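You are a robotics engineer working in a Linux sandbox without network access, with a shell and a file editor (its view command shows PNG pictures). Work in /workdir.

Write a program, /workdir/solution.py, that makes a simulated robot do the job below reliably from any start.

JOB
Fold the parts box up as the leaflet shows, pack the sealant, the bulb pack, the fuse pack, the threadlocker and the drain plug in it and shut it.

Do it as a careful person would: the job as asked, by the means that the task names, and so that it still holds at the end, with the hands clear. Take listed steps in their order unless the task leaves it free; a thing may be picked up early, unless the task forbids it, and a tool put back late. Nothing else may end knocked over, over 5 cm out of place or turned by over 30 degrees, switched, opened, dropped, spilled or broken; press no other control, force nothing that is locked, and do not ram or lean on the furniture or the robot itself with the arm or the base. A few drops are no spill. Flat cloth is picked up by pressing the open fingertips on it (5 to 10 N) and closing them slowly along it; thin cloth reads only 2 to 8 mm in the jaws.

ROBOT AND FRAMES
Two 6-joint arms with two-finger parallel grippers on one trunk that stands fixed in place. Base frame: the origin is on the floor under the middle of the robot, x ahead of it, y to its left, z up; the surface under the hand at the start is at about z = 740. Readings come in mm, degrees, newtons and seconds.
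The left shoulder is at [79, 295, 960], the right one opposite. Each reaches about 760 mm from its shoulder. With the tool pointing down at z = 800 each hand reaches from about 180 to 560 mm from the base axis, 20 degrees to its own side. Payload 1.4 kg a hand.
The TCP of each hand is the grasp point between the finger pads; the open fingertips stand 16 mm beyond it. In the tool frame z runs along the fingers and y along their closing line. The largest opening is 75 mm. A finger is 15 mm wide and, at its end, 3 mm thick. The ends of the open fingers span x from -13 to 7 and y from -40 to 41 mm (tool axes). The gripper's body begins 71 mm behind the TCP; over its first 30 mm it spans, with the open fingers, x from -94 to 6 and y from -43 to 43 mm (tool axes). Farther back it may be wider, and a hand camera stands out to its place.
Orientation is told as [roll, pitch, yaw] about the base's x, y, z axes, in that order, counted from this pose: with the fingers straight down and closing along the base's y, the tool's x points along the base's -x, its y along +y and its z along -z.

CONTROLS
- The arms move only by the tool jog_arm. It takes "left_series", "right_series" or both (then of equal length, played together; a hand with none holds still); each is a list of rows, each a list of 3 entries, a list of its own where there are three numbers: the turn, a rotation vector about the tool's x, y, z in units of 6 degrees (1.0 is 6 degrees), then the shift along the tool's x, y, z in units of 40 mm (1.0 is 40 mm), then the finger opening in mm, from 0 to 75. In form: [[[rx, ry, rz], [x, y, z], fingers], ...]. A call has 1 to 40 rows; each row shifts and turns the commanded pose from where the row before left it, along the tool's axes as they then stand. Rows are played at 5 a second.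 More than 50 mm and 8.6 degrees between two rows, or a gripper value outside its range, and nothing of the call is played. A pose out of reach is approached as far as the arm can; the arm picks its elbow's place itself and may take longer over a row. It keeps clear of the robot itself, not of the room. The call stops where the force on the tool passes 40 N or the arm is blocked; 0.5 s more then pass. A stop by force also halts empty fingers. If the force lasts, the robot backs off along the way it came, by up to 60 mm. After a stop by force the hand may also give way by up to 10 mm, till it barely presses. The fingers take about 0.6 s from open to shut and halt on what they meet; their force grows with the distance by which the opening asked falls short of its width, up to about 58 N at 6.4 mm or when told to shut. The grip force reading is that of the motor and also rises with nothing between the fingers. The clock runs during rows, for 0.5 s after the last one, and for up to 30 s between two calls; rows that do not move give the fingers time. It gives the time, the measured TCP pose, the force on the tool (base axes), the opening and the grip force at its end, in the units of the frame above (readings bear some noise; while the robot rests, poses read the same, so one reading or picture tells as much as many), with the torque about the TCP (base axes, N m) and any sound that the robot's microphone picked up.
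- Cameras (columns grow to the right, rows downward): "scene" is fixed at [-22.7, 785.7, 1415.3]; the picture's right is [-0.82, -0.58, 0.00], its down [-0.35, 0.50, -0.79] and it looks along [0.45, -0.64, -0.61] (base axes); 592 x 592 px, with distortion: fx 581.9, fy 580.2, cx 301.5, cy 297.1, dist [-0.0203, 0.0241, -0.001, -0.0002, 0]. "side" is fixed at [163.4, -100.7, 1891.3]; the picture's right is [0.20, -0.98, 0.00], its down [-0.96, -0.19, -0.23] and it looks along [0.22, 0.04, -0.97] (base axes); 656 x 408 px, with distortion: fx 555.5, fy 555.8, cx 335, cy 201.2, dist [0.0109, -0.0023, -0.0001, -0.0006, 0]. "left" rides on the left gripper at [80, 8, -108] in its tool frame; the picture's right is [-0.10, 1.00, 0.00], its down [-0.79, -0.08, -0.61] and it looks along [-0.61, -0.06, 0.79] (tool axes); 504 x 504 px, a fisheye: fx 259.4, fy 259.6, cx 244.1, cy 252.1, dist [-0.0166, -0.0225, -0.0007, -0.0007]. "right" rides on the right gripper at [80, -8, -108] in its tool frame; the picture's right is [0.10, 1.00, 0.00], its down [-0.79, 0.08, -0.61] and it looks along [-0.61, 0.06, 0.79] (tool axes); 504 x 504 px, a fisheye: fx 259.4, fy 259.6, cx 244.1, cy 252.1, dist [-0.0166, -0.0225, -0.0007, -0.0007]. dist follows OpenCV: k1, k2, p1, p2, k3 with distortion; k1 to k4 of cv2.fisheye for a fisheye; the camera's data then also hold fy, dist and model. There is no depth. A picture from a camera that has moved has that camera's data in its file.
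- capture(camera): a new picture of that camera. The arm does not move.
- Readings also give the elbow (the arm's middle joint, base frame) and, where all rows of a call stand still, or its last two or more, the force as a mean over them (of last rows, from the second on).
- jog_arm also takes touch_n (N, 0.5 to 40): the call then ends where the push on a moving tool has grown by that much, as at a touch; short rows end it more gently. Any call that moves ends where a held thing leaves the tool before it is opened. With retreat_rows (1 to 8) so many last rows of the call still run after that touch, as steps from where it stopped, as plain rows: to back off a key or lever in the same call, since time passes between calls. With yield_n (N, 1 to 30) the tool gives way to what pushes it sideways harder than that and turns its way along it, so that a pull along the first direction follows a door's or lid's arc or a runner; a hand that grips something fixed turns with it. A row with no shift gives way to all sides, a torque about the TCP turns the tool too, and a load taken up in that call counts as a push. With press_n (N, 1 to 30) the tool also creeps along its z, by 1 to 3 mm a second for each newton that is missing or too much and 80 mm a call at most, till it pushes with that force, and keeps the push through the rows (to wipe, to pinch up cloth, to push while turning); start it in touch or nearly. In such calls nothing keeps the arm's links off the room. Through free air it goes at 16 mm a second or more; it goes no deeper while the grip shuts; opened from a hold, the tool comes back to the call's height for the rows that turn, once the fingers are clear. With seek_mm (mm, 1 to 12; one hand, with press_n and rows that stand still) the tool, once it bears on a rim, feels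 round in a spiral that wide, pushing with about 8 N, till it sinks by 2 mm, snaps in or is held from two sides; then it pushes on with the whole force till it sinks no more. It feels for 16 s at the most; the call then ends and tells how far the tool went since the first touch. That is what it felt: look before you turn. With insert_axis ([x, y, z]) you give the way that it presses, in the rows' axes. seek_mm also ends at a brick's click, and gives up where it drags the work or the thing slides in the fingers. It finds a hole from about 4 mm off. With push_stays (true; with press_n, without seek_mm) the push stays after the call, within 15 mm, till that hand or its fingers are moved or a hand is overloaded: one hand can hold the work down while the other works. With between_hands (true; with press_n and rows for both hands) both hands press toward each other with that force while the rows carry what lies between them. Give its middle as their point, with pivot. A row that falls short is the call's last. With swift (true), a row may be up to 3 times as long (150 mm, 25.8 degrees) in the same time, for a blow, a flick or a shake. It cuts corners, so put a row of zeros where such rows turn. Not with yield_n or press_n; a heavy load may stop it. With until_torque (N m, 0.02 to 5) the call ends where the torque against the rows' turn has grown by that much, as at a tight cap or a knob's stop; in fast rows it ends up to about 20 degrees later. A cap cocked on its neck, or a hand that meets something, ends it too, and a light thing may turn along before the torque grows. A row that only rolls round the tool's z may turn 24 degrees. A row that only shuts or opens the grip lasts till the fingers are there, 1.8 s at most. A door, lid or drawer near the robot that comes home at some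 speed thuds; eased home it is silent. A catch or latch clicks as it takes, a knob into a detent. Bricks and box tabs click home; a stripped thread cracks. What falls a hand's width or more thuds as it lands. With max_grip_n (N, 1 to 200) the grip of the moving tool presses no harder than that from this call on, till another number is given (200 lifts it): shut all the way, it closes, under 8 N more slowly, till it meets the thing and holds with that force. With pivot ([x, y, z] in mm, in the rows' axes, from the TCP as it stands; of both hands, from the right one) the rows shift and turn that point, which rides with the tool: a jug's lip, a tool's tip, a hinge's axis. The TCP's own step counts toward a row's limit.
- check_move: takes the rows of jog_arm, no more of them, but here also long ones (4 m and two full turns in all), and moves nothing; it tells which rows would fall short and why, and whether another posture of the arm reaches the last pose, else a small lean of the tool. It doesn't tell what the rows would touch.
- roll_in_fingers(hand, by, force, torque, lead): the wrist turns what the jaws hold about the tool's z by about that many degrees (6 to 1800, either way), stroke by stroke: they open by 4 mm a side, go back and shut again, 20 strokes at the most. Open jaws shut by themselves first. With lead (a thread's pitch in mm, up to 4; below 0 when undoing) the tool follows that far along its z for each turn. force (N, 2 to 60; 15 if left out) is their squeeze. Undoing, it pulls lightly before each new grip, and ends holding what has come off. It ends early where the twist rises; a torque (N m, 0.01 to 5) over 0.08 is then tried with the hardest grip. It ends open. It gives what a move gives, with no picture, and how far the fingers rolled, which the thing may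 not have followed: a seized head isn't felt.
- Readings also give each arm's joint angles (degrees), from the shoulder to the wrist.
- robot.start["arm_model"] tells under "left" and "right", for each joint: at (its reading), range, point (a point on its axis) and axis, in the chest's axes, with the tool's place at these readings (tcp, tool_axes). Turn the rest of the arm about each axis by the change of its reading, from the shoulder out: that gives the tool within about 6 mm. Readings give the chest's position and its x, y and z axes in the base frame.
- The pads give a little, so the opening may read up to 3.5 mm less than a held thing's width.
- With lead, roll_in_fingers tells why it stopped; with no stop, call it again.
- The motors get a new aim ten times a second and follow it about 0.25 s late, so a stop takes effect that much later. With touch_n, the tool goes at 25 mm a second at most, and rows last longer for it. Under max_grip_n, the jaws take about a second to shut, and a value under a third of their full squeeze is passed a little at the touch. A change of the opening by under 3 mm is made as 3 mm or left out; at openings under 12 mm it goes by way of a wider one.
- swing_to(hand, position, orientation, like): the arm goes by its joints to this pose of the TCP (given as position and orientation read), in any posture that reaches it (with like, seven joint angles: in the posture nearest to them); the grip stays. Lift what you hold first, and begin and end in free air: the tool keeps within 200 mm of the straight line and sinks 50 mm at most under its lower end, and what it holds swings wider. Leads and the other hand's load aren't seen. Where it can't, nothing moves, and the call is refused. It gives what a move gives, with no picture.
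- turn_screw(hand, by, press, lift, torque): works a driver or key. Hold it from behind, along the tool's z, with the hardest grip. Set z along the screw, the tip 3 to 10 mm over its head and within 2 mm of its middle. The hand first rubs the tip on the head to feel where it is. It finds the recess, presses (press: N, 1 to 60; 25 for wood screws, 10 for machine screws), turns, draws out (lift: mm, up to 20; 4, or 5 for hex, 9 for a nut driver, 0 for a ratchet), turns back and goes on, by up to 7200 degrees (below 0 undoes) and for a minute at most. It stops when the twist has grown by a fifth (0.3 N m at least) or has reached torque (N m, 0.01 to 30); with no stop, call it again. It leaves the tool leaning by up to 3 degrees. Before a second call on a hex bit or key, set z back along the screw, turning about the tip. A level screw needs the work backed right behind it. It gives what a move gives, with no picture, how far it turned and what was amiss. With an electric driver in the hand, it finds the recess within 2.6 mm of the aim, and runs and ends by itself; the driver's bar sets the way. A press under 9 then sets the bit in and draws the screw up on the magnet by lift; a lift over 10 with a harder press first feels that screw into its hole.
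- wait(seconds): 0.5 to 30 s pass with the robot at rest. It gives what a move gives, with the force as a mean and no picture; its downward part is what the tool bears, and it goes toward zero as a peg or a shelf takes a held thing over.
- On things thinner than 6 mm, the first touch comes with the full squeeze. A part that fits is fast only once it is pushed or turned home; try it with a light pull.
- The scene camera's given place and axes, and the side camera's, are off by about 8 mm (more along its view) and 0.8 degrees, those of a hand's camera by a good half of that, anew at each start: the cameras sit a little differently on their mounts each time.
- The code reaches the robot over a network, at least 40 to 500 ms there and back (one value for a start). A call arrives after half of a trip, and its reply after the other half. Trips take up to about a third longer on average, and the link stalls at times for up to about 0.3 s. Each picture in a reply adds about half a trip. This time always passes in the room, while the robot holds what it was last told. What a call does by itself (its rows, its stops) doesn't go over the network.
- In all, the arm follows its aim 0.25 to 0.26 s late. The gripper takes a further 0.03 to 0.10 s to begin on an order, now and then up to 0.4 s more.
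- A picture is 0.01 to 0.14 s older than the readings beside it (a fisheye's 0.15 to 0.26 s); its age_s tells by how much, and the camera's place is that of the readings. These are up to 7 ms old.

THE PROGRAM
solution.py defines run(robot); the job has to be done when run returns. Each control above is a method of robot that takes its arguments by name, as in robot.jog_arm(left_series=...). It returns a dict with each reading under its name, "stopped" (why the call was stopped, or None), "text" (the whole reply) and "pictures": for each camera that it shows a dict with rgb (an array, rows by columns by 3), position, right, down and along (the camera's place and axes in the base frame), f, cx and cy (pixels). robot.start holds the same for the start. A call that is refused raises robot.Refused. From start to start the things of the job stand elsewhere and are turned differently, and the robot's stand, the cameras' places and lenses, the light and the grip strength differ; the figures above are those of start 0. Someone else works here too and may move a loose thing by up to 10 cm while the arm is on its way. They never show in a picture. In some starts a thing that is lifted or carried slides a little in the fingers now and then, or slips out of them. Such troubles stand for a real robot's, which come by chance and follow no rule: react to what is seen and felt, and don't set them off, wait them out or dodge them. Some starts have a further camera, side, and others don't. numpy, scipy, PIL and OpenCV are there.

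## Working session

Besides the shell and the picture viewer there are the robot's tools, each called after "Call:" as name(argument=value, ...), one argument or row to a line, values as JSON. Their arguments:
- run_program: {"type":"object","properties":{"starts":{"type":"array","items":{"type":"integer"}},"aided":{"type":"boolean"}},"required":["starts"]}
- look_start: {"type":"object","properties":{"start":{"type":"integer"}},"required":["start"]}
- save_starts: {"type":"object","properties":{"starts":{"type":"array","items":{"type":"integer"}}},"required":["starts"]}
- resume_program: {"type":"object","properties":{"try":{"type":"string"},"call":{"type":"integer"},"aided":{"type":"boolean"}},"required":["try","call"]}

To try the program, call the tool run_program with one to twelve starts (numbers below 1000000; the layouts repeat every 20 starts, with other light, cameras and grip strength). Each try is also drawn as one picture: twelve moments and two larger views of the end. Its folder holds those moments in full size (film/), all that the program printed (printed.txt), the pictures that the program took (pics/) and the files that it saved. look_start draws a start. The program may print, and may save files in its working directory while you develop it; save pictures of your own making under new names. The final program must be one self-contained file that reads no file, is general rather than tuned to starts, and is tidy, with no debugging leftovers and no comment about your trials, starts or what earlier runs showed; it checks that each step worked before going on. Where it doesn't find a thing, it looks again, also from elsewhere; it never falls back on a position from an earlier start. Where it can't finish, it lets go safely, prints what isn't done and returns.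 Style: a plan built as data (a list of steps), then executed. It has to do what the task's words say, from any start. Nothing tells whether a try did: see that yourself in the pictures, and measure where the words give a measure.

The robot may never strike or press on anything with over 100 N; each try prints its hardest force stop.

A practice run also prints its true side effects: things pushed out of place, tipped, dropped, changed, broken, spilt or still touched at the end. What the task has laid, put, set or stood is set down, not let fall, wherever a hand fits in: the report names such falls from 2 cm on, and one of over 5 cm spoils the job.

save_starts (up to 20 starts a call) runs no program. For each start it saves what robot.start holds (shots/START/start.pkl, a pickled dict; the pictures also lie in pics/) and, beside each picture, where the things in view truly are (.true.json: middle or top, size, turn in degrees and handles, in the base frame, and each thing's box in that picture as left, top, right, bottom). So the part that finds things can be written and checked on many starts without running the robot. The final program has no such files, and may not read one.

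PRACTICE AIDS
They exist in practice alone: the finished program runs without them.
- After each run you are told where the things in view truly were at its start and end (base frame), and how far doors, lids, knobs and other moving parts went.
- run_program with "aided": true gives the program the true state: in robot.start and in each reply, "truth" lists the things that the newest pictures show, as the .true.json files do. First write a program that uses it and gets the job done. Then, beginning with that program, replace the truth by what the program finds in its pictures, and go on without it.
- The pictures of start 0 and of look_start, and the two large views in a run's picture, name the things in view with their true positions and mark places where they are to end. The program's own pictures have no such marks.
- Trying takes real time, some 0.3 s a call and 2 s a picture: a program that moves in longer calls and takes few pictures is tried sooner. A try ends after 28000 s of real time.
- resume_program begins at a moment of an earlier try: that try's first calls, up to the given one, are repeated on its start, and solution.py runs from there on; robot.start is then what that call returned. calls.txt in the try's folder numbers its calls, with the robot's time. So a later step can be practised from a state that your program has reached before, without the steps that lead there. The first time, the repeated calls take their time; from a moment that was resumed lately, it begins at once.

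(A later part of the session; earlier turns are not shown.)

Call:
run_program(
  starts=[0,1,2],
  aided=true,
)

```text
start 0: the program ran to its end; ended at 993 s after 380 calls; force stops 0; side effects: none; picture: runs/064_start0/film.png
truly, at the start (base frame, mm): parts box middle [379.0, 64.0, 741.0], turned 3.0 degrees; sealant middle [486.0, -311.0, 751.0], turned 105.0 degrees; parts box inside top [379.0, 66.0, 743.0], turned 3.0 degrees; bulb pack middle [421.0, -202.0, 751.0], turned 12.0 degrees; fuse pack middle [570.0, -217.0, 749.0], turned -45.0 degrees; threadlocker middle [595.0, 478.0, 750.0], turned -70.0 degrees; drain plug middle [497.0, 384.0, 751.0], turned 11.0 degrees; parts box back wall middle [373.0, 172.0, 741.0], turned to -0.0 degrees (shut 90.0, open 0.0); parts box lid middle [367.0, 275.0, 741.0], turned to 0.0 degrees (shut 90.0, open 0.0); parts box left lid wing middle [250.0, 272.0, 741.0], turned to 0.0 degrees (shut 90.0, open 0.0); parts box left back ear middle [245.0, 164.0, 741.0], turned to 0.0 degrees (shut 90.0, open 0.0); parts box lid flap middle [362.0, 373.0, 741.0], turned to 0.0 degrees (shut 90.0, open 0.0); parts box right lid wing middle [484.0, 285.0, 741.0], turned to 0.0 degrees (shut 90.0, open 0.0); parts box right back ear middle [501.0, 179.0, 741.0], turned to 0.0 degrees (shut 90.0, open 0.0); parts box left side middle [251.0, 57.0, 741.0], turned to 0.0 degrees (shut 90.0, open 0.0); parts box right side middle [507.0, 71.0, 741.0], turned to 0.0 degrees (shut 90.0, open 0.0)
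truly, at the end (base frame, mm): parts box middle [407.0, -20.0, 742.0], turned 6.0 degrees; sealant middle [484.0, -381.0, 751.0], turned -179.0 degrees; parts box inside top [407.0, -18.0, 743.0], turned 6.0 degrees; bulb pack middle [364.0, -382.0, 751.0], turned 1.0 degrees; fuse pack middle [558.0, -455.0, 749.0], turned 0.0 degrees; threadlocker middle [595.0, 478.0, 750.0], turned -70.0 degrees; drain plug middle [498.0, 425.0, 751.0], turned 10.0 degrees; parts box lid flap middle [377.0, 287.0, 760.0], turned to 18.7 degrees (shut 90.0, open 0.0); parts box lid middle [386.0, 191.0, 747.0], turned to 3.9 degrees (shut 90.0, open 0.0); parts box left lid wing middle [270.0, 182.0, 753.0], turned to 17.0 degrees (shut 90.0, open 0.0); parts box inner wall middle [419.0, -132.0, 804.0], turned to 69.0 degrees (shut 90.0, open 0.0); parts box wall top middle [420.0, -143.0, 779.0], turned to 10.0 degrees (shut 90.0, open 0.0); parts box right lid wing middle [502.0, 205.0, 752.0], turned to 14.8 degrees (shut 90.0, open 0.0); parts box left front ear middle [337.0, -106.0, 774.0], turned to 88.2 degrees (shut 90.0, open 0.0); parts box front wall middle [417.0, -121.0, 759.0], turned to 40.9 degrees (shut 90.0, open 0.0); parts box back wall middle [397.0, 88.0, 742.0], turned to -0.0 degrees (shut 90.0, open 0.0)
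truly, parts that move: parts box back wall turns from 90 (shut) to 0 (open) degrees: -0 at the start, -1.9 to 0.3 on the way, -0 at the end; parts box lid turns from 90 (shut) to 0 (open) degrees: 0 at the start, -0.1 to 38.2 on the way, 3.9 at the end; parts box left lid wing turns from 90 (shut) to 0 (open) degrees: 0 at the start, 0 to 43.1 on the way, 17 at the end; parts box left back ear turns from 90 (shut) to 0 (open) degrees: 0 at the start, -42.2 to 156.1 on the way, 87.3 at the end; parts box lid flap turns from 90 (shut) to 0 (open) degrees: 0 at the start, 0 to 45.9 on the way, 18.7 at the end; parts box right lid wing turns from 90 (shut) to 0 (open) degrees: 0 at the start, 0 to 15.1 on the way, 14.8 at the end; parts box right back ear turns from 90 (shut) to 0 (open) degrees: 0 at the start, -73.5 to 155.4 on the way, 86.8 at the end; parts box left side turns from 90 (shut) to 0 (open) degrees: 0 at the start, 0 to 150.4 on the way, 77 at the end
fails [13, 15, 15, 15, 15] left roll the inner wall over the ears t 993

start 1: the program ran to its end; ended at 576 s after 229 calls; force stops 0; side effects: none; picture: runs/064_start1/film.png
truly, at the start (base frame, mm): parts box middle [320.0, -111.0, 741.0], turned 9.0 degrees; sealant middle [536.0, -402.0, 751.0], turned 80.0 degrees; parts box inside top [320.0, -110.0, 743.0], turned 9.0 degrees; bulb pack middle [217.0, -377.0, 751.0], turned 62.0 degrees; fuse pack middle [498.0, -258.0, 749.0], turned -137.0 degrees; threadlocker middle [394.0, 454.0, 750.0], turned 131.0 degrees; drain plug middle [405.0, 257.0, 751.0], turned -119.0 degrees; parts box lid middle [286.0, 97.0, 741.0], turned to 0.0 degrees (shut 90.0, open 0.0); parts box back wall middle [302.0, -5.0, 741.0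], turned to -0.0 degrees (shut 90.0, open 0.0); parts box left lid wing middle [169.0, 81.0, 741.0], turned to 0.0 degrees (shut 90.0, open 0.0); parts box front wall middle [337.0, -218.0, 741.0], turned to -0.0 degrees (shut 90.0, open 0.0); parts box left back ear middle [176.0, -26.0, 741.0], turned to 0.0 degrees (shut 90.0, open 0.0); parts box lid flap middle [270.0, 194.0, 741.0], turned to 0.0 degrees (shut 90.0, open 0.0); parts box wall top middle [342.0, -248.0, 741.0], turned to -0.0 degrees (shut 90.0, open 0.0); parts box right lid wing middle [401.0, 119.0, 741.0], turned to 0.0 degrees (shut 90.0, open 0.0); parts box left front ear middle [211.0, -238.0, 741.0], turned to -0.0 degrees (shut 90.0, open 0.0)
truly, at the end (base frame, mm): parts box middle [326.0, -52.0, 742.0], turned 17.0 degrees; sealant middle [536.0, -402.0, 751.0], turned 80.0 degrees; parts box inside top [325.0, -51.0, 743.0], turned 17.0 degrees; bulb pack middle [323.0, -401.0, 751.0], turned -29.0 degrees; fuse pack middle [453.0, -381.0, 749.0], turned 179.0 degrees; threadlocker middle [395.0, 473.0, 750.0], turned 180.0 degrees; drain plug middle [348.0, 413.0, 751.0], turned -90.0 degrees; parts box inner wall middle [375.0, -213.0, 742.0], turned to 0.1 degrees (shut 90.0, open 0.0); parts box lid flap middle [235.0, 244.0, 742.0], turned to 0.0 degrees (shut 90.0, open 0.0); parts box wall top middle [366.0, -185.0, 742.0], turned to -0.1 degrees (shut 90.0, open 0.0); parts box right lid wing middle [376.0, 187.0, 742.0], turned to 0.0 degrees (shut 90.0, open 0.0); parts box left front ear middle [235.0, -193.0, 742.0], turned to 0.0 degrees (shut 90.0, open 0.0); parts box front wall middle [357.0, -156.0, 742.0], turned to 0.0 degrees (shut 90.0, open 0.0); parts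 box lid middle [264.0, 150.0, 741.0], turned to 0.0 degrees (shut 90.0, open 0.0); parts box right front ear middle [480.0, -118.0, 742.0], turned to 0.0 degrees (shut 90.0, open 0.0); parts box right back ear middle [417.0, 88.0, 742.0], turned to 0.0 degrees (shut 90.0, open 0.0)
truly, parts that move: parts box lid turns from 90 (shut) to 0 (open) degrees: 0 at the start, 0 to 0 on the way, 0 at the end; parts box back wall turns from 90 (shut) to 0 (open) degrees: -0 at the start, -0 to -0 on the way, -0 at the end; parts box left lid wing turns from 90 (shut) to 0 (open) degrees: 0 at the start, 0 to 0 on the way, 0 at the end; parts box front wall turns from 90 (shut) to 0 (open) degrees: -0 at the start, -0 to -0 on the way, 0 at the end; parts box left back ear turns from 90 (shut) to 0 (open) degrees: 0 at the start, 0 to 0 on the way, 0 at the end; parts box lid flap turns from 90 (shut) to 0 (open) degrees: 0 at the start, 0 to 0 on the way, 0 at the end; parts box wall top turns from 90 (shut) to 0 (open) degrees: -0 at the start, -0.1 to -0 on the way, -0.1 at the end; parts box right lid wing turns from 90 (shut) to 0 (open) degrees: 0 at the start, 0 to 0 on the way, 0 at the end
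fails [1, 1, 1, 1] left make room and bring the blank near t 576

start 2: the program ran to its end; ended at 523 s after 232 calls; force stops 0; side effects: none; picture: runs/064_start2/film.png
truly, at the start (base frame, mm): parts box middle [470.0, -123.0, 741.0], turned 19.0 degrees; sealant middle [541.0, -396.0, 751.0], turned 0.0 degrees; parts box inside top [469.0, -122.0, 743.0], turned 19.0 degrees; bulb pack middle [395.0, -419.0, 751.0], turned 130.0 degrees; fuse pack middle [648.0, -480.0, 749.0], turned -171.0 degrees; threadlocker middle [433.0, 400.0, 750.0], turned 143.0 degrees; drain plug middle [523.0, 240.0, 751.0], turned -11.0 degrees; parts box lid flap middle [371.0, 170.0, 741.0], turned to 0.0 degrees (shut 90.0, open 0.0); parts box left front ear middle [383.0, -266.0, 741.0], turned to -0.0 degrees (shut 90.0, open 0.0); parts box lid middle [402.0, 77.0, 741.0], turned to 0.0 degrees (shut 90.0, open 0.0); parts box right lid wing middle [513.0, 118.0, 741.0], turned to 0.0 degrees (shut 90.0, open 0.0); parts box left lid wing middle [290.0, 43.0, 741.0], turned to 0.0 degrees (shut 90.0, open 0.0); parts box inner wall middle [523.0, -282.0, 741.0], turned to -0.0 degrees (shut 90.0, open 0.0)
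truly, at the end (base frame, mm): parts box middle [371.0, -36.0, 742.0], turned -2.0 degrees; sealant middle [541.0, -396.0, 751.0], turned 0.0 degrees; parts box inside top [371.0, -34.0, 743.0], turned -2.0 degrees; bulb pack middle [395.0, -419.0, 751.0], turned 130.0 degrees; fuse pack middle [648.0, -480.0, 749.0], turned -171.0 degrees; threadlocker middle [422.0, 428.0, 750.0], turned 180.0 degrees; drain plug middle [543.0, 412.0, 751.0], turned -43.0 degrees; parts box inner wall middle [366.0, -201.0, 751.0], turned to 21.7 degrees (shut 90.0, open 0.0); parts box lid flap middle [379.0, 273.0, 749.0], turned to 19.0 degrees (shut 90.0, open 0.0); parts box wall top middle [367.0, -174.0, 742.0], turned to -0.4 degrees (shut 90.0, open 0.0); parts box left lid wing middle [270.0, 182.0, 760.0], turned to 61.9 degrees (shut 90.0, open 0.0); parts box front wall middle [368.0, -144.0, 742.0], turned to 0.0 degrees (shut 90.0, open 0.0); parts box lid middle [377.0, 175.0, 741.0], turned to -0.0 degrees (shut 90.0, open 0.0); parts box left front ear middle [240.0, -140.0, 742.0], turned to 0.0 degrees (shut 90.0, open 0.0); parts box right front ear middle [486.0, -140.0, 770.0], turned to -39.4 degrees (shut 90.0, open 0.0); parts box right lid wing middle [493.0, 176.0, 748.0], turned to 19.7 degrees (shut 90.0, open 0.0)
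truly, parts that move: parts box lid flap turns from 90 (shut) to 0 (open) degrees: 0 at the start, 0 to 46.2 on the way, 19 at the end; parts box left front ear turns from 90 (shut) to 0 (open) degrees: -0 at the start, -0 to -0 on the way, 0 at the end; parts box lid turns from 90 (shut) to 0 (open) degrees: 0 at the start, 0 to 0.1 on the way, -0 at the end; parts box right lid wing turns from 90 (shut) to 0 (open) degrees: 0 at the start, 0 to 45.6 on the way, 19.7 at the end; parts box left lid wing turns from 90 (shut) to 0 (open) degrees: 0 at the start, 0 to 126.2 on the way, 61.9 at the end; parts box inner wall turns from 90 (shut) to 0 (open) degrees: -0 at the start, -0 to 50.9 on the way, 21.7 at the end; parts box left side turns from 90 (shut) to 0 (open) degrees: 0 at the start, 0 to 0 on the way, 0 at the end; parts box wall top turns from 90 (shut) to 0 (open) degrees: -0 at the start, -0.4 to 5.4 on the way, -0.4 at the end
fails [7, 7, 7, 8, 8, 8, 8] left break the crease of the near side t 524
```

```bash
cd /workdir/runs; for s in 0 1 2; do echo == $s; cat 064_start$s/notes.txt; done
```

```text
== 0
[0] @0 t0 look round
  stand [597, 126] edge 189.0 station [374, -38] {'seal': [486, -312], 'bulb': [422, -202], 'fuse': [570, -216], 'thre': [588, 494], 'drai': [497, 385]}
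[1] @42 t108 make room and bring the blank near [379, 63] 3
  #45 drai 0.81 at [494, 386] e[-2, 2] 0
  #55 drai 0.82 at [496, 428] e[-2, 3] 0
  #58 seal 0.67 at [484, -308] e[-2, 2] 0
  #69 seal 0.77 at [483, -385] e[-1, -4] -1
  #71 bulb 0.48 at [421, -202] e[0, 0] -1
  #81 bulb 0.55 at [363, -385] e[-1, -3] -1
  #83 fuse 0.77 at [570, -216] e[0, 0] -0
  #94 fuse 0.63 at [559, -457] e[1, -2] 0
  #101 NO 43/0.48 e [0, -15]
[2] @110 t286 break the crease of the inner wall [374, -38] 0
  #119 ok 100/0.97 e [-3, -2] WT24(2) IW0(22)
[3] @119 t313 break the crease of the far side [377, -25] -1
  #121 ok 95/0.82 WT23(2) IW0(22)
  #127 ok 118/0.98 WT23(2) IW0(22) FS19(17)~4
[4] @127 t334 break the crease of the far wing [379, -22] -2
  #130 ok 138/0.97 e [-3, 0] IW0(22)
  #136 ok 135/0.95 IW0(22) FWi16(15)~4
[5] @136 t360 break the crease of the flap [378, -21] -1
  #138 ok 114/0.97 e [-4, 0] WT23(2) IW0(22)
  #144 ok 85/0.92 e [-7, 1] WT23(2) IW0(22) flap19(19)~4
[6] @144 t379 fold up the far side [371, -20] -2
  #146 ok 112/0.98 e [0, -4]
  #151 ok 111/0.93 WT23(2)
  #161 ok 119/0.95 WT23(2) FS97(95) FFE-38(-39) FBE-38(-42)~4
[7] @161 t428 break the crease of the near wing [379, -22] -2
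  #165 ok 144/0.95 e [-3, -2] WT23(2) IW0(22)
  #172 ok 110/0.91 e [-4, -2] IW0(22) NWi22(17)~5
[8] @172 t455 break the crease of the near side [373, -24] -2
  #175 ok 101/0.98 WT24(2) IW0(22)
  #181 ok 116/0.98 e [-3, -1] WT24(2) IW0(22) NS20(15)~5
[9] @181 t479 fold up the near side [374, -23] -2
  #184 ok 116/0.97 e [0, -3] NWi22(17)
  #189 ok 108/0.91 WT25(2)
  #202 ok 122/0.92 WT25(2) NS90(89) NFE-19(-20) NBE-21(-20)
[10] @202 t533 turn in the far back ear [379, -23] -1
  #206 ok 143/0.86 WT22(2) IW0(22)
  #210 ok 159/0.95 e [-1, -3] WT23(2) IW0(22)
  #219 ok 171/0.97 e [0, -3] WT23(2) IW0(22) FS93(92) FBE87(86)
[11] @219 t582 turn in the near back ear [380, -26] -1
  #221 ok 136/0.95 e [-2, -5] WT23(2) IW0(22)
  #229 ok 220/0.98 WT23(2) IW0(22) NS90(90) NBE87(87)
[12] @229 t611 turn in the far front ear [379, -25] -1
  #233 ok 158/0.95 IW0(22)
  #237 ok 102/0.92 IW0(22)
  #246 ok 152/0.97 WT22(2) IW0(22) FS93(92) FFE86(86)
[13] @246 t666 turn in the near front ear [380, -22] -1
  #248 ok 145/0.93 IW0(22)
  #256 ok 167/0.86 WT21(2) NS90(90) NFE-2(86)
  FAILED
[13] @256 t694 turn in the near front ear [378, -24] -1
  #258 ok 132/0.82 IW0(22) NFE-2(86)
  #266 ok 187/0.80 e [-4, -2] WT21(2) NS85(82) NFE90(88)
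[14] @266 t722 raise the front wall [376, -25] -1
  #268 ok 109/0.90 WT22(2) IW0(22)
  #278 ok 148/0.78 FW47(51) WT22(2) IW9(24)
[15] @278 t756 roll the inner wall over the ears [382, -25] 0
  #280 ok 153/0.91 WT22(2) IW9(24)
  #306 NO 153/0.82 FW44(52) WT56(12)~10 IW39(77)~8
  #308 NO 179/0.90 e [1, 2] FW48(52) WT39(12)~11 IW54(77)~10
  #310 NO 182/0.86 e [3, -1] FW49 WT36(12)~6 IW57(77)~9
  #310 NO 155/0.87 e [1, 2] FW47 WT43(12)~11 IW52(77)~10
  #310 NO 179/0.84 e [3, -1] FW48 WT37(12)~7 IW53(77)~10
  ! After trying to roll the inner wall over the ears: the box does not look as it should.
  FAILED
[15] @310 t815 roll the inner wall over the ears [380, -24] -1
  #312 ok 140/0.89 WT22(12) IW9(77)
  #337 NO 77/0.38 e [-4, -6] FW54(45) WT49(29)~6 IW3(92)~6 lid0(11)
  #339 NO 13/0.09 e [-33, -28] FW22(38)~15 WT0(-1)~15 IW0(127)~15 lid0(38) FFE86(96) NFE89(96)
   STOP 340 go_to:1073 stopped in row 2 (right hand): the held thing left the tool; the commanded pose is now the measured one
  #343 NO 15/0.07 e [-40, -1] FW37~5 WT49~12 IW31(87)~11 NS86(77)
  #343 NO 50/0.31 e [7, -4] FW42~15 WT10~15 IW0(87)~15 NS86(77)
  #343 NO 141/0.65 FW30~6 WT52~12 IW65(87)~9 NS86(77)
  ! After trying to roll the inner wall over the ears: the box does not look as it should.
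  FAILED
[15] @343 t877 roll the inner wall over the ears [382, -23] 0
  #345 NO 27/0.16 e [-31, 10] WT22(17) IW9(87) NS86(77)
  #347 NO 13/0.04 e [-34, -4] IW9(87) NS86(77)
  #349 NO 11/0.03 e [-37, -13] IW9(87) NS86(77)
  #349 NO 102/0.51 e [-3, -3] IW9(87) NS84(77)
  #349 ok 115/0.60 IW9(87) NS86(77)
  ! While trying to roll the inner wall over the ears: the box has been moved.
  #352 NO 34/0.18 e [33, -10] FW92(41) WT-2(17)~11 IW35(87)~12 lid0(7)
  #354 NO 23/0.12 e [23, -9] FW53~4 WT100(17)~15 IW100(87)~15 lid0(7)
  #356 NO 29/0.12 e [29, -17] FW69(41)~4 WT21(17)~12 IW51(87)~11 lid0(7)
  #356 NO 68/0.39 e [-18, 23] FW45(41)~9 WT8(17)~13 IW8(87)~14 lid0(7)
  #356 NO 81/0.39 e [-19, 23] FW37(41)~9 WT10(17)~13 IW10(87)~14 lid0(7)
  ! After trying to roll the inner wall over the ears: the box does not look as it should.
  FAILED
[15] @356 t913 roll the inner wall over the ears [427, -22] 42
  #365 NO 17/0.09 e [-29, -39] FW50(41) WT22(10) IW9(69) NS86(77)
  #367 NO 12/0.07 e [-34, -37] FW50(41) WT22(10) IW9(69)
  #369 NO 16/0.06 e [-31, -40] WT22(10) IW9(69)
  #369 NO 58/0.31 e [-5, 0] WT22(10) IW9(69)
  #369 NO 95/0.53 e [-6, 7] WT22(10) IW9(69)
  ! While trying to roll the inner wall over the ears: the box does not look as it should.
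  #372 NO 30/0.10 e [-29, -35] FW88~6 WT88(10)~11 IW50(69)~11
  #374 NO 23/0.07 e [-30, -43] FW100(41)~14 WT79(10)~10 IW50(69)~11
  #376 NO 25/0.10 e [-31, -36] FW89~6 WT89(10)~10 IW51(69)~11
  #376 NO 93/0.36 e [-9, 17] FW71 WT-4(10)~8 IW4(69)~8
  #376 NO 133/0.67 e [-6, 10] FW23~6 WT10(10)~12 IW102(69)~11
  ! After trying to roll the inner wall over the ears: the box does not look as it should.
  FAILED
== 1
[0] @0 t0 look round
  stand [573, -87] edge 0.0 station [374, -38] {'seal': [538, -404], 'bulb': [220, -378], 'fuse': [498, -259], 'thre': [404, 443], 'drai': [405, 257]}
[1] @42 t110 make room and bring the blank near [320, -113] 10
  #45 drai 0.79 at [404, 257] e[-2, 0] 0
  #56 drai 0.85 at [346, 416] e[-2, 3] 0
  #58 thre 0.60 at [403, 443] e[-1, 1] 2
  #69 thre 0.57 at [410, 475] e[-1, 2] 2
  #72 fuse 0.63 at [496, -260] e[-2, -2] 0
  #83 fuse 0.71 at [453, -384] e[0, -3] 1
  #85 bulb 0.73 at [214, -379] e[-2, -2] 2
  ! While trying to make room and bring the blank near: a move was cut short: row 2 (row 2: the arm would meet the robot's body; short by 3.0 mm and 0.0 degrees).
  FAILED
[1] @89 t231 make room and bring the blank near [320, -113] 10
  #91 bulb 0.64 at [214, -380] e[-3, -3] 0
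  #102 bulb 0.67 at [323, -404] e[0, -3] -1
  #111 NO 6/0.08 e [24, 1]
  #113 NO 29/0.08 e [36, 1]
  #115 NO 28/0.18 e [17, -1]
  #124 NO 3/0.04 e [31, 6]
  #126 NO 22/0.09 e [30, 3]
  #128 NO 19/0.12 e [31, 2]
  #137 NO 4/0.05 e [35, -4]
  #139 NO 21/0.08 e [18, -2]
  #141 NO 22/0.14 e [32, -2]
  ! While trying to make room and bring the blank near: the box does not come to its place.
  FAILED
[1] @143 t356 make room and bring the blank near [352, -49] 9
  #152 NO 4/0.06 e [38, 14]
  #154 NO 12/0.04 e [37, 19]
  #156 NO 12/0.08 e [36, 13]
  #165 NO 3/0.03 e [55, -3]
  #167 NO 7/0.01 e [55, -4]
  #169 NO 4/0.03 e [55, -1]
  #178 NO 4/0.04 e [69, -1]
  #180 NO 6/0.01 e [74, -5]
  #182 NO 3/0.02 e [70, 1]
  ! While trying to make room and bring the blank near: the box does not come to its place.
  FAILED
[1] @184 t457 make room and bring the blank near [325, -41] 19
  #193 NO 5/0.05 e [54, -11]
  #195 NO 9/0.02 e [52, -7]
  #197 NO 5/0.03 e [53, -11]
  #206 NO 3/0.04 e [44, 2]
  #208 NO 9/0.03 e [44, -1]
  #210 NO 9/0.06 e [44, 3]
  #219 NO 2/0.03 e [59, 1]
  #221 NO 5/0.01 e [59, 1]
  #223 NO 5/0.03 e [59, 3]
  ! While trying to make room and bring the blank near: the box does not come to its place.
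  FAILED
== 2
[0] @0 t0 look round
  stand [705, -27] edge 240.0 station [374, -38] {'seal': [540, -398], 'bulb': [395, -418], 'fuse': [646, -482], 'thre': [446, 392], 'drai': [525, 239]}
[1] @42 t98 make room and bring the blank near [470, -124] 19
  #45 thre 0.50 at [446, 392] e[1, 2] 1
  #56 thre 0.58 at [438, 432] e[0, 4] 2
  #58 drai 0.85 at [522, 239] e[0, -1] 0
  #69 drai 0.85 at [544, 415] e[1, 3] 0
[2] @85 t211 break the crease of the inner wall [376, -39] 0
  #94 ok 116/0.95 e [-3, -2] WT19(-0) IW0(22)
[3] @94 t236 break the crease of the far side [374, -38] 0
  #96 ok 94/0.83 WT19(-0) IW0(22)
  #103 ok 119/0.98 WT19(-0) IW0(22) FS19(16)~3
[4] @103 t257 break the crease of the far wing [374, -36] -1
  #106 ok 128/0.89 WT19(-0) IW0(22)
  #112 NO 124/0.92 WT19(-0) IW0(22) FWi25(20)~5
  #114 NO 161/1.00 e [-1, -4] WT20(-0) IW0(22) FWi23~13
  #116 ok 139/0.97 WT20(-0) IW0(22) FWi16(20)~4
[5] @116 t289 break the crease of the flap [372, -34] -1
  #118 ok 102/1.00 e [-3, 1] WT20(-0) IW0(22)
  #124 ok 83/0.89 e [-5, 2] WT20(-0) IW0(22) flap19(19)~4
[6] @124 t304 fold up the far side [366, -32] -1
  #131 ok 112/0.87 WT19(-0)
  #142 ok 107/0.89 e [3, -1] WT19(-0) FS97(95) FFE-39(-39) FBE-39(-42)~4
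[7] @142 t351 break the crease of the near wing [373, -36] -1
  #146 ok 148/0.94 WT19(-0) IW0(22)
  #152 NO 106/0.92 e [-4, -1] WT20(-0) IW0(22) NWi21(18)~7
  #154 NO 193/0.94 e [0, -3] WT20(-0) IW0(22) NWi-2~15
  #156 NO 187/0.96 WT20(-0) IW0(22) NWi2(18)~13
  #156 NO 192/0.94 e [0, -3] WT20(-0) IW0(22) NWi-2(18)~15
  #156 NO 187/0.96 WT20(-0) IW0(22) NWi2(18)~13
  ! After trying to break the crease of the near wing: the box does not look as it should.
  FAILED
[7] @156 t383 break the crease of the near wing [369, -36] -1
  #158 ok 128/0.90 WT20(-0) IW0(22) NWi0(18)
  #164 NO 109/0.93 e [-4, -1] WT20(-0) IW0(22) NWi27(28)~6
  #166 NO 196/0.94 e [1, -2] WT20(-0) IW0(22) NWi-2~15
  #168 NO 182/0.96 WT20(-0) IW0(22) NWi28(28)~10
  #168 NO 196/0.94 e [1, -2] WT20(-0) IW0(22) NWi-2(28)~15
  #168 NO 183/0.96 WT20(-0) IW0(22) NWi31(28)~10
  ! After trying to break the crease of the near wing: the box does not look as it should.
  FAILED
[7] @168 t410 break the crease of the near wing [371, -36] -1
  #170 ok 136/0.88 WT20(-0) IW0(22) NWi0(28)
  #176 NO 106/0.93 e [-3, -1] WT20(-0) IW0(22) NWi31(34)~5
  #178 NO 197/0.96 e [1, -3] WT20(-0) IW0(22) NWi-2~15
  #180 NO 182/0.96 WT20(-0) IW0(22) NWi34(34)~8
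  #180 NO 196/0.95 e [1, -3] WT20(-0) IW0(22) NWi-2(34)~15
  #180 NO 182/0.96 WT20(-0) IW0(22) NWi34(34)~8
  ! After trying to break the crease of the near wing: the box does not look as it should.
  FAILED
[7] @180 t437 break the crease of the near wing [371, -37] -1
  #182 ok 133/0.84 WT20(-0) IW0(22) NWi0(34)
  #188 ok 107/0.92 e [-3, -1] WT20(-0) IW0(22) NWi62(62)
[8] @188 t456 break the crease of the near side [367, -37] -2
  #191 ok 121/0.98 WT20(-0) IW0(22)
  ! While trying to break the crease of the near side: a move was cut short: row 4 (row 4: the arm would meet the robot's body; short by 11.0 mm and 1.0 degrees).
  #197 NO 161/0.95 WT20(-0) IW0(22) NS2(0)~6
  #199 ok 225/0.92 WT20(-0) IW0(22) NS2(0)
  FAILED
[8] @199 t476 break the crease of the near side [372, -36] -2
  #201 ok 117/0.98 WT20(-0) IW0(22)
  ! While trying to break the crease of the near side: a move was cut short: row 4 (row 4: the arm would meet the robot's body; short by 9.0 mm and 1.0 degrees).
  #207 NO 157/0.97 WT20(-0) IW0(22) NS3(0)~5
  #209 ok 220/0.92 WT19(-0) IW0(22) NS2(0)
  FAILED
[8] @209 t490 break the crease of the near side [372, -36] -2
  #211 ok 103/0.95 WT19(-0) IW0(22)
  ! While trying to break the crease of the near side: a move was cut short: row 4 (row 4: the arm would meet the robot's body; short by 13.0 mm and 2.0 degrees).
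  #217 NO 139/0.98 WT19(-0) IW0(22) NS3(0)~6
  #219 ok 221/0.95 WT19(-0) IW0(22) NS3(0)
  FAILED
[8] @219 t503 break the crease of the near side [372, -36] -2
  #221 ok 103/0.96 WT19(-0) IW0(22)
  ! While trying to break the crease of the near side: a move was cut short: row 4 (row 4: the arm would meet the robot's body; short by 13.0 mm and 2.0 degrees).
  #227 NO 136/0.98 WT19(-0) IW0(22) NS3(0)~5
  #229 ok 224/0.93 WT19(-0) IW0(22) NS2(0)
  FAILED
```

```bash
cd /workdir/runs; head -14 063_start2/notes.txt; cd ../dev; python lg.py 064_start2 189 197; python lg.py 064_start0 174 181; python lg.py 064_start1 103 130
```

```text
90 0 0 68 226(g16#4) 226(g16#5) 226(g21#7)
90 0 0 30 226(g31#16) 226(g28#16) 226(g28#16)
90 0 4 68 218(g12#4) 218(g12#4) 218(g17#7)
90 0 -4 68 231(g17#5) 231(g17#5) 231(g23#7)
90 15 0 68 223(g13#4) 224(g14#5) 224(g16#7)
90 30 0 68 223(g13#4) 224(g14#5) 224(g16#7)
90 40 0 68 223(g13#4) 223(g13#5) 223(g15#7)
90 -15 0 68 226(g16#4) 226(g17#4) 224(g27#16)
80 0 0 68 228(g19#4) 228(g20#4) 228(g31#16)
100 0 0 68 238(g17#7) 238(g17#7) 238(g20#7)
80 30 0 68 232(g19#4) 232(g20#4) 229(g26#6)
100 30 0 68 218(g9#5) 229(g15#7) 229(g15#7)
far side {'along': -60, 'pitch': 15, 'press': 21, 'grip': 12.5, 'tilt': 3.5, 'inward': 0.25, 'behind': 8}
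  #98 ok 93/0.87 WT17(5) IW0(14)
189 go_to:1073 l 20 [-50.2 373.1 199.9] [-49.8 359.1 199.8] miss [-1, 0, 0] F [0, -1, -2] w 14.0 0.0   
190 approach:1181 r 20 [-165.6  -58.9   40.2] [-96.3 -59.   36.7] miss [-4, 1, 0] F [0, 0, 3] w 69.4 0.1   
191 cap r true [370, -36] -2 est [368.3 -34.2 740.1] {'IW': 22, 'flap': 19, 'FS': 95}
192 break_crease:1335 r 2 [-165.7  -59.5   13. ] [-96.4 -59.4   9.5] miss [-4, 1, -1] F [-1, -1, 2] w 69.4 0.2   
193 break_crease:1336 r 6 [-164.6  -61.8    3.5] [-95.4 -61.5   3. ] miss [-3, -2, 4] F [1, 3, 4] w 69.2 0.1  ["row 4 (row 4: the arm would meet the robot's body; short by 11.0 mm and 1.0 degrees)"] 
194 back_off:1080 l 3 [-46.5 373.4 205.9] [-46.  359.4 205.8] miss [1, 3, 6] F [1, 0, -2] w 14.0 0.1   
195 back_off:1080 r 3 [-164.5  -61.8    3.4] [-95.3 -61.6   2.9] miss [0, 0, 0] F [1, 2, 5] w 69.2 0.1   
196 back_off:1084 r 6 [-165.9  -65.7   65.1] [-96.5 -65.5  64.3] miss [-2, -5, -8] F [0, 0, -2] w 69.4 0.0   
197 cap r true [370, -36] -2 est [369.4 -36.2 741.3] {'IW': 22, 'flap': 19, 'FS': 95}
174 approach:1181 r 19 [-165.6  -62.6   38.3] [-96.5 -62.5  35.1] miss [-4, -3, -2] F [0, 0, 1] w 69.1 0.0   
175 cap r true [377, -22] -2 est [374.7 -22.1 739.5] {'IW': 22, 'flap': 19, 'FS': 95}
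176 break_crease:1335 r 2 [-165.   -62.3   13.2] [-95.9 -62.3  10.1] miss [-3, -2, -1] F [0, 0, 2] w 69.1 0.1   
177 break_crease:1336 r 6 [-166.6  -65.7   -1.5] [-98.1 -65.4   0.2] miss [-5, -6, 0] F [3, 1, 29] w 68.6 0.1   
178 break_crease:1337 r 5 [-156.4  -64.2   -0.6] [-98.1 -64.2   1.3] miss [-5, -4, 0] F [-4, 0, 27] w 58.3 12.8   
179 break_crease:1338 r 14 [-138.5  -64.1   33. ] [-100.6  -63.8    2.1] miss [-4, -4, -3] F [-6, -3, 24] w 48.9 15.8   
180 break_crease:1339 r 16 [-156.3  -62.2   83. ] [-95.  -62.1  49.4] miss [-3, -2, -2] F [4, 3, 0] w 69.9 0.0   
181 cap r true [377, -22] -1 est [373.7 -23.2 739.6] {'NS': 15, 'IW': 22, 'flap': 19, 'FS': 95}
103 slide_to_station:1256 r 27 [ -33.8 -160.1   67.7] [  26.2 -160.3   66.7] miss [-4, -1, -4] F [5, -1, -1] w 60.0 0.1   
104 slide_to_station:1256 l 14 [ 33.9 301.6  75.1] [-26.6 301.   74.3] miss [4, -1, 3] F [4, -3, 0] w 60.5 0.1   
105 slide_to_station:1258 l 4 [ 33.  301.7  15.6] [-27.5 301.5  15.3] miss [3, -1, 4] F [0, 0, 2] w 60.5 0.0   
105 slide_to_station:1258 r 4 [ -35.9 -160.     7.5] [  24.1 -159.6    6.6] miss [-6, -1, -5] F [-3, -1, 2] w 60.0 0.1   
106 slide_to_station:1258 l 3 [ 29.  305.4   4.3] [-31.5 305.3   4.7] miss [-1, 3, 1] F [-1, -1, 8] w 60.5 0.1   
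106 slide_to_station:1258 r 3 [ -36.5 -159.6    1.7] [  23.3 -159.2    0.8] miss [-7, 0, -2] F [1, -1, 16] w 59.8 0.0   
107 slide_to_station:1269 l 17 [163.8 362.7   7.3] [104.1 372.2   3.9] miss [19, 5, 2] F [-4, -1, 4] w 60.5 0.1   
107 slide_to_station:1269 r 17 [ 11.4 -88.6   1.4] [ 71.  -97.7   1.7] miss [2, -1, -2] F [-2, -5, 10] w 60.3 0.1   
108 slide_to_station:1269 l 8 [-18.6 306.4   3.2] [-79.2 303.3   5. ] miss [-12, 3, 1] F [8, 0, 4] w 60.7 1.8   
108 slide_to_station:1269 r 8 [ -56.2 -162.7    0.8] [   3.8 -160.    -0.3] miss [-8, -2, -3] F [7, -1, 12] w 60.0 0.0   
109 slide_to_station:1269 l 10 [ 97.5 303.   10. ] [ 37.4 306.9   4. ] miss [28, 1, 3] F [-3, -1, 2] w 60.5 0.7   
109 slide_to_station:1269 r 10 [ -14.3 -159.5    1.5] [  45.9 -162.4    1.9] miss [3, -4, -2] F [-7, -1, 10] w 60.3 1.1   
110 slide_to_station:1277 l 7 [ 30.6 310.8  87.1] [-29.5 308.5  80.5] miss [2, 0, 6] F [-1, 0, -2] w 60.5 0.0   
110 slide_to_station:1277 r 7 [ -40.  -160.2   67.7] [  19.9 -157.1   66.9] miss [-3, 1, -5] F [0, 0, -3] w 60.0 0.1   
111 cap r true [363, -44] 5 est [387.1 -43.4 740. ] {}
112 go_to:1073 r 13 [ -6.9 -19.2 152.9] [  6.8 -23.3 152.8] miss [-1, -1, -7] F [-2, -2, -1] w 14.3 0.1   
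113 cap r true [363, -44] 5 est [399.2 -43.4 740. ] {}
114 go_to:1073 r 12 [  11.2 -102.8  193.3] [  18.1 -115.3  193.3] miss [-2, 0, -7] F [-5, -2, -1] w 14.3 0.0   
115 cap r true [363, -44] 5 est [361.9 -42.5 739.5] {}
116 slide_to_station:1256 r 22 [ -33.7 -160.2   67.1] [  26.1 -160.2   66.1] miss [-4, -1, -5] F [3, 1, -1] w 59.8 0.1   
117 slide_to_station:1256 l 5 [ 33.9 301.5  76.8] [-26.6 301.5  76. ] miss [4, -1, 5] F [4, 0, -1] w 60.5 0.0   
118 slide_to_station:1258 l 4 [ 32.9 301.8  17.1] [-27.6 301.7  16.7] miss [3, 0, 5] F [0, 0, 2] w 60.5 0.0   
118 slide_to_station:1258 r 4 [ -33.8 -161.5    6.7] [  26.  -161.3    5.9] miss [-4, -2, -5] F [0, 1, 2] w 59.8 0.1   
119 slide_to_station:1258 l 3 [ 25.1 302.7   3.6] [-35.4 302.4   4.5] miss [-5, 0, 1] F [2, 1, 7] w 60.5 0.1   
119 slide_to_station:1258 r 3 [ -35.3 -161.6    1.3] [  24.5 -161.4    0.3] miss [-5, -2, -3] F [1, -1, 12] w 59.8 0.0   
120 slide_to_station:1269 l 8 [ 97.9 301.   10.5] [ 38.  307.1   4.3] miss [29, 0, 4] F [-4, -1, 2] w 60.5 0.6   
120 slide_to_station:1269 r 8 [ -36.  -151.9    1.5] [  23.9 -156.5    1. ] miss [-5, 1, -2] F [4, -4, 10] w 60.0 0.8   
121 slide_to_station:1269 l 10 [-44.6 293.2   3.3] [-104.5  284.4    4.3] miss [-7, -4, 0] F [6, 1, 6] w 60.5 0.6   
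121 slide_to_station:1269 r 10 [ -38.2 -178.7    0.8] [  20.9 -170.    -0.5] miss [-7, -10, -3] F [0, 5, 13] w 59.8 0.1   
122 slide_to_station:1269 l 10 [ 98.6 316.9  10. ] [ 38.6 321.7   3.9] miss [29, 3, 3] F [-2, -1, 3] w 60.5 0.1   
122 slide_to_station:1269 r 10 [ -20.6 -137.3    1.4] [  39.1 -140.6    1.6] miss [2, 5, -2] F [-3, -3, 11] w 59.8 0.1   
123 slide_to_station:1277 l 7 [ 26.6 301.4  86.8] [-33.4 298.1  80.1] miss [2, -1, 5] F [-2, -1, -3] w 60.5 0.0   
123 slide_to_station:1277 r 7 [ -38.  -167.5   68.8] [  21.6 -163.5   68.3] miss [-2, -4, -4] F [0, 0, -3] w 59.8 0.0   
124 cap r true [360, -33] 8 est [390.6 -26.8 740.1] {}
125 go_to:1073 r 14 [ -7.9 -18.7 153.8] [  5.8 -22.7 153.7] miss [-2, -1, -6] F [-4, -4, -1] w 14.3 0.0   
126 cap r true [360, -33] 8 est [390.1 -29.5 739.9] {}
127 go_to:1073 r 12 [  11.6 -103.4  196.2] [  18.5 -116.   196.3] miss [-1, 0, -4] F [-2, 0, -1] w 14.3 0.1   
128 cap r true [360, -33] 8 est [359.  -31.7 739.9] {}
129 slide_to_station:1256 r 23 [ -34.  -161.3   66.1] [  26.  -161.3   65.3] miss [-4, -2, -6] F [4, 1, -1] w 60.0 0.0   
130 slide_to_station:1256 l 5 [ 30.8 300.1  77.3] [-29.7 300.   76.4] miss [1, -2, 5] F [4, 0, 0] w 60.5 0.0   
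```

View /workdir/runs/064_start1/film.png

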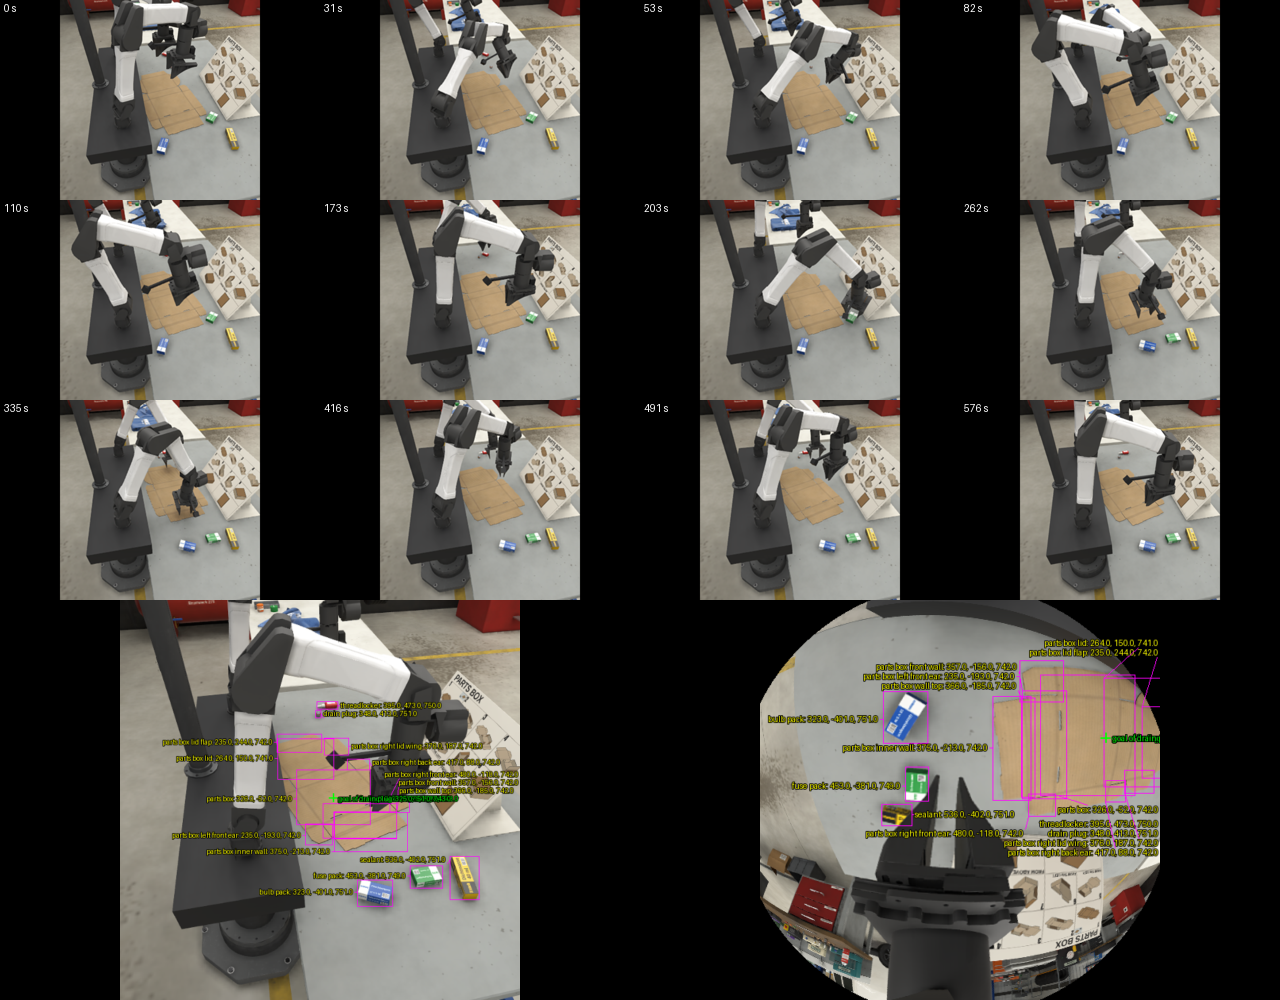

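```bash
cd /workdir/dev; cat > fr1.py <<'E'
from lg import *
np.set_printoptions(precision=2,suppress=True,linewidth=200)
def data(run,hi=None):
    L=load2(run);D={h:[] for h in SIDE};head={h:np.zeros(6) for h in SIDE};prev={}
    for i,(n,k,r) in L.items():
        if n!='jog_arm' or (hi and i>hi): continue
        A=arms_of(k,r)
        for h,a in A.items():
            rows=k.get(h+'_series')
            if not rows: continue
            T=a.sent;Ts=[T]
            for t,p,g in rows[::-1]: T=T@inverse(frame(turn(np.array(t)*6),np.array(p)*40));Ts.append(T)
            Q=np.array([joints_for(a.side,T)[0] for T in Ts[::-1]])
            if any(w in k['at'] for w in('go_to','approach','go_over')) and not r['stopped']:
                D[h].append((i,Q,k['extra']['arms'][h]['read'],a.read))
    return D
def sim(Q,q0,f,b):
    q=q0.copy()
    for c in Q[1:]: q=np.clip(q,c-b-f,c-b+f)
    return q
if __name__=='__main__':
  for run in sys.argv[1:]:
    D=data(run)
    for h,d in D.items():
        res=lambda v,d:np.concatenate([sim(Q,q0,v[:6],v[6:])-q for i,Q,q0,q in d])
        v0=np.r_[FRICTION,np.zeros(6)]
        v=least_squares(lambda v:np.r_[res(v,d),0.2*(v-v0)],v0).x
        d1=[x for x in d if x[0]<43];v1=least_squares(lambda v:np.r_[res(v,d1),0.2*(v-v0)],v0).x
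        print(run,h[0],len(d),'f',v[:6],'b',v[6:]);print('      tour f',v1[:6],'b',v1[6:],'\n      rms',*[np.sqrt((res(x,d).reshape(-1,6)**2).mean(0)) for x in(v0,v1,v)])
E
python fr1.py 064_start0 064_start1 064_start2 061_start17
```

```text
064_start0 l 29 f [0.3  0.72 0.66 0.52 0.92 0.28] b [-0.17  0.19 -0.21 -0.01  0.35 -0.1 ]
      tour f [0.28 0.53 0.55 0.36 0.59 0.23] b [-0.02  0.13 -0.15 -0.08  0.02  0.05] 
      rms [0.41 0.69 0.48 0.79 2.41 0.38] [0.4  0.69 0.45 0.81 2.4  0.39] [0.37 0.66 0.43 0.79 2.36 0.36]
064_start0 r 47 f [ 0.21  0.64  0.67 -0.    0.44  0.74] b [-0.    0.12 -0.17  0.02 -0.07  0.1 ]
      tour f [0.24 0.56 0.61 0.5  0.41 0.32] b [-0.06  0.21 -0.3   0.11  0.   -0.08] 
      rms [0.27 0.68 1.1  2.59 0.57 3.3 ] [0.28 0.68 1.1  2.59 0.57 3.31] [0.27 0.67 1.09 2.54 0.56 3.27]
064_start1 l 15 f [0.24 0.58 0.63 0.55 0.41 0.36] b [ 0.12  0.14 -0.12 -0.04  0.11  0.11]
      tour f [0.18 0.65 0.67 0.62 0.45 0.34] b [ 0.12  0.08 -0.16  0.01  0.17  0.12] 
      rms [0.24 0.32 0.34 0.29 0.25 0.29] [0.2  0.29 0.33 0.3  0.23 0.26] [0.2  0.28 0.32 0.29 0.22 0.26]
064_start1 r 34 f [0.26 0.48 0.62 0.47 0.31 0.34] b [-0.2  -0.35 -0.25  0.01 -0.06 -0.1 ]
      tour f [0.16 0.63 0.59 0.45 0.51 0.35] b [-0.01  0.   -0.09 -0.08  0.14 -0.02] 
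      rms [0.31 0.58 0.41 0.28 0.42 0.19] [0.32 0.57 0.38 0.29 0.5  0.18] [0.24 0.44 0.34 0.27 0.35 0.16]
064_start2 l 31 f [0.22 0.65 0.67 0.53 0.38 0.31] b [ 0.03  0.26 -0.41  0.12  0.04  0.12]
      tour f [0.28 0.67 0.76 0.67 0.42 0.34] b [ 0.02  0.21 -0.36  0.03 -0.02  0.02] 
      rms [0.2  0.34 0.57 0.34 0.2  0.29] [0.21 0.24 0.39 0.36 0.17 0.29] [0.2  0.23 0.38 0.31 0.16 0.27]
064_start2 r 28 f [0.05 0.66 0.92 1.11 0.43 0.55] b [ 0.12 -0.27 -1.12  1.14  0.34  0.14]
      tour f [0.21 0.78 0.84 0.75 0.55 0.37] b [ 0.01  0.07 -0.24 -0.03  0.09  0.02] 
      rms [0.51 0.91 1.98 2.2  0.68 0.54] [0.48 0.96 1.83 2.18 0.65 0.52] [0.44 0.87 1.61 1.86 0.58 0.47]
061_start17 l 16 f [0.28 0.59 0.57 0.57 0.53 0.37] b [ 0.07  0.27 -0.26 -0.03 -0.04  0.01]
      tour f [0.35 0.65 0.67 0.58 0.57 0.38] b [ 0.11  0.27 -0.29 -0.01 -0.01  0.02] 
      rms [0.21 0.33 0.48 0.31 0.19 0.24] [0.22 0.2  0.4  0.31 0.19 0.24] [0.2  0.19 0.39 0.31 0.18 0.24]
061_start17 r 21 f [0.52 0.66 0.88 0.7  0.58 0.44] b [ 0.35  0.25 -0.1   0.07  0.16  0.18]
      tour f [0.21 0.6  0.66 0.6  0.59 0.33] b [ 0.11  0.26 -0.33  0.01  0.08  0.12] 
      rms [0.71 0.39 0.97 0.74 0.35 0.67] [0.69 0.3  0.99 0.72 0.32 0.64] [0.6  0.29 0.94 0.71 0.3  0.63]
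```

```bash
cd /workdir; cat > solution.py <<'E'
import sys; sys.path.insert(0,'/workdir/dev')
from lib import *
def run(robot):
    H=Hands(robot);L,R=H.arms['left'],H.arms['right']
    def go(a,T,**k):
        rows=[a.row(p,14.) for p in between(a.sent,T,steps_between(a.sent,T,30,8))]
        r=robot.jog_arm(**{a.name+'_series':rows},**k);return r
    def probe(tag):
        for a in (L,R):
            T=hand_pose((330,300*a.side,900));q=joints_for(a.side,T)[0];m=[]
            for s in (1,-1):
                go(a,forward(a.side,q+3*s))
                rows=[a.row(forward(a.side,q+d*s),14.) for d in (2,1,.5,0,0)];r=robot.jog_arm(**{a.name+'_series':rows});m.append(joints_for(a.side,read_pose(r,a.name))[0])
            M=forward(a.side,np.mean(m,0));print(tag,a.name,M[:3,3]-T[:3,3],turn_of(M[:3,:3]@T[:3,:3].T))
    probe('first')
    go(R,hand_pose((300,-100,800),90));T=hand_pose((205,-100,800),90)
    r=go(R,T);print(r['text'][:900]);print([k for k in r]);print(read_pose(r,'right')[:3,3],T[:3,3])
    go(R,hand_pose((300,-100,800),90))
    probe('kept')
    go(R,hand_pose((300,-100,800),90))
    rows=[R.row(hand_pose((x,-100,800),90),14.) for x in (270,240,205,240,270)];r=robot.jog_arm(right_series=rows);print([(k,v) for k,v in r.items() if 'reach' in k],read_pose(r,'right')[:3,3])
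    probe('through')
    for a in (L,R):
        r=robot.wait(seconds=.5);T=read_pose(r,a.name)
        r2=robot.swing_to(hand=a.name,position=r[a.name+'_position'],orientation=r[a.name+'_orientation']);a.sent=T;print(r2['clock']-r['clock'],read_pose(r2,a.name)[:3,3]-T[:3,3])
    probe('swung')
E
```

```text
(no output)
```

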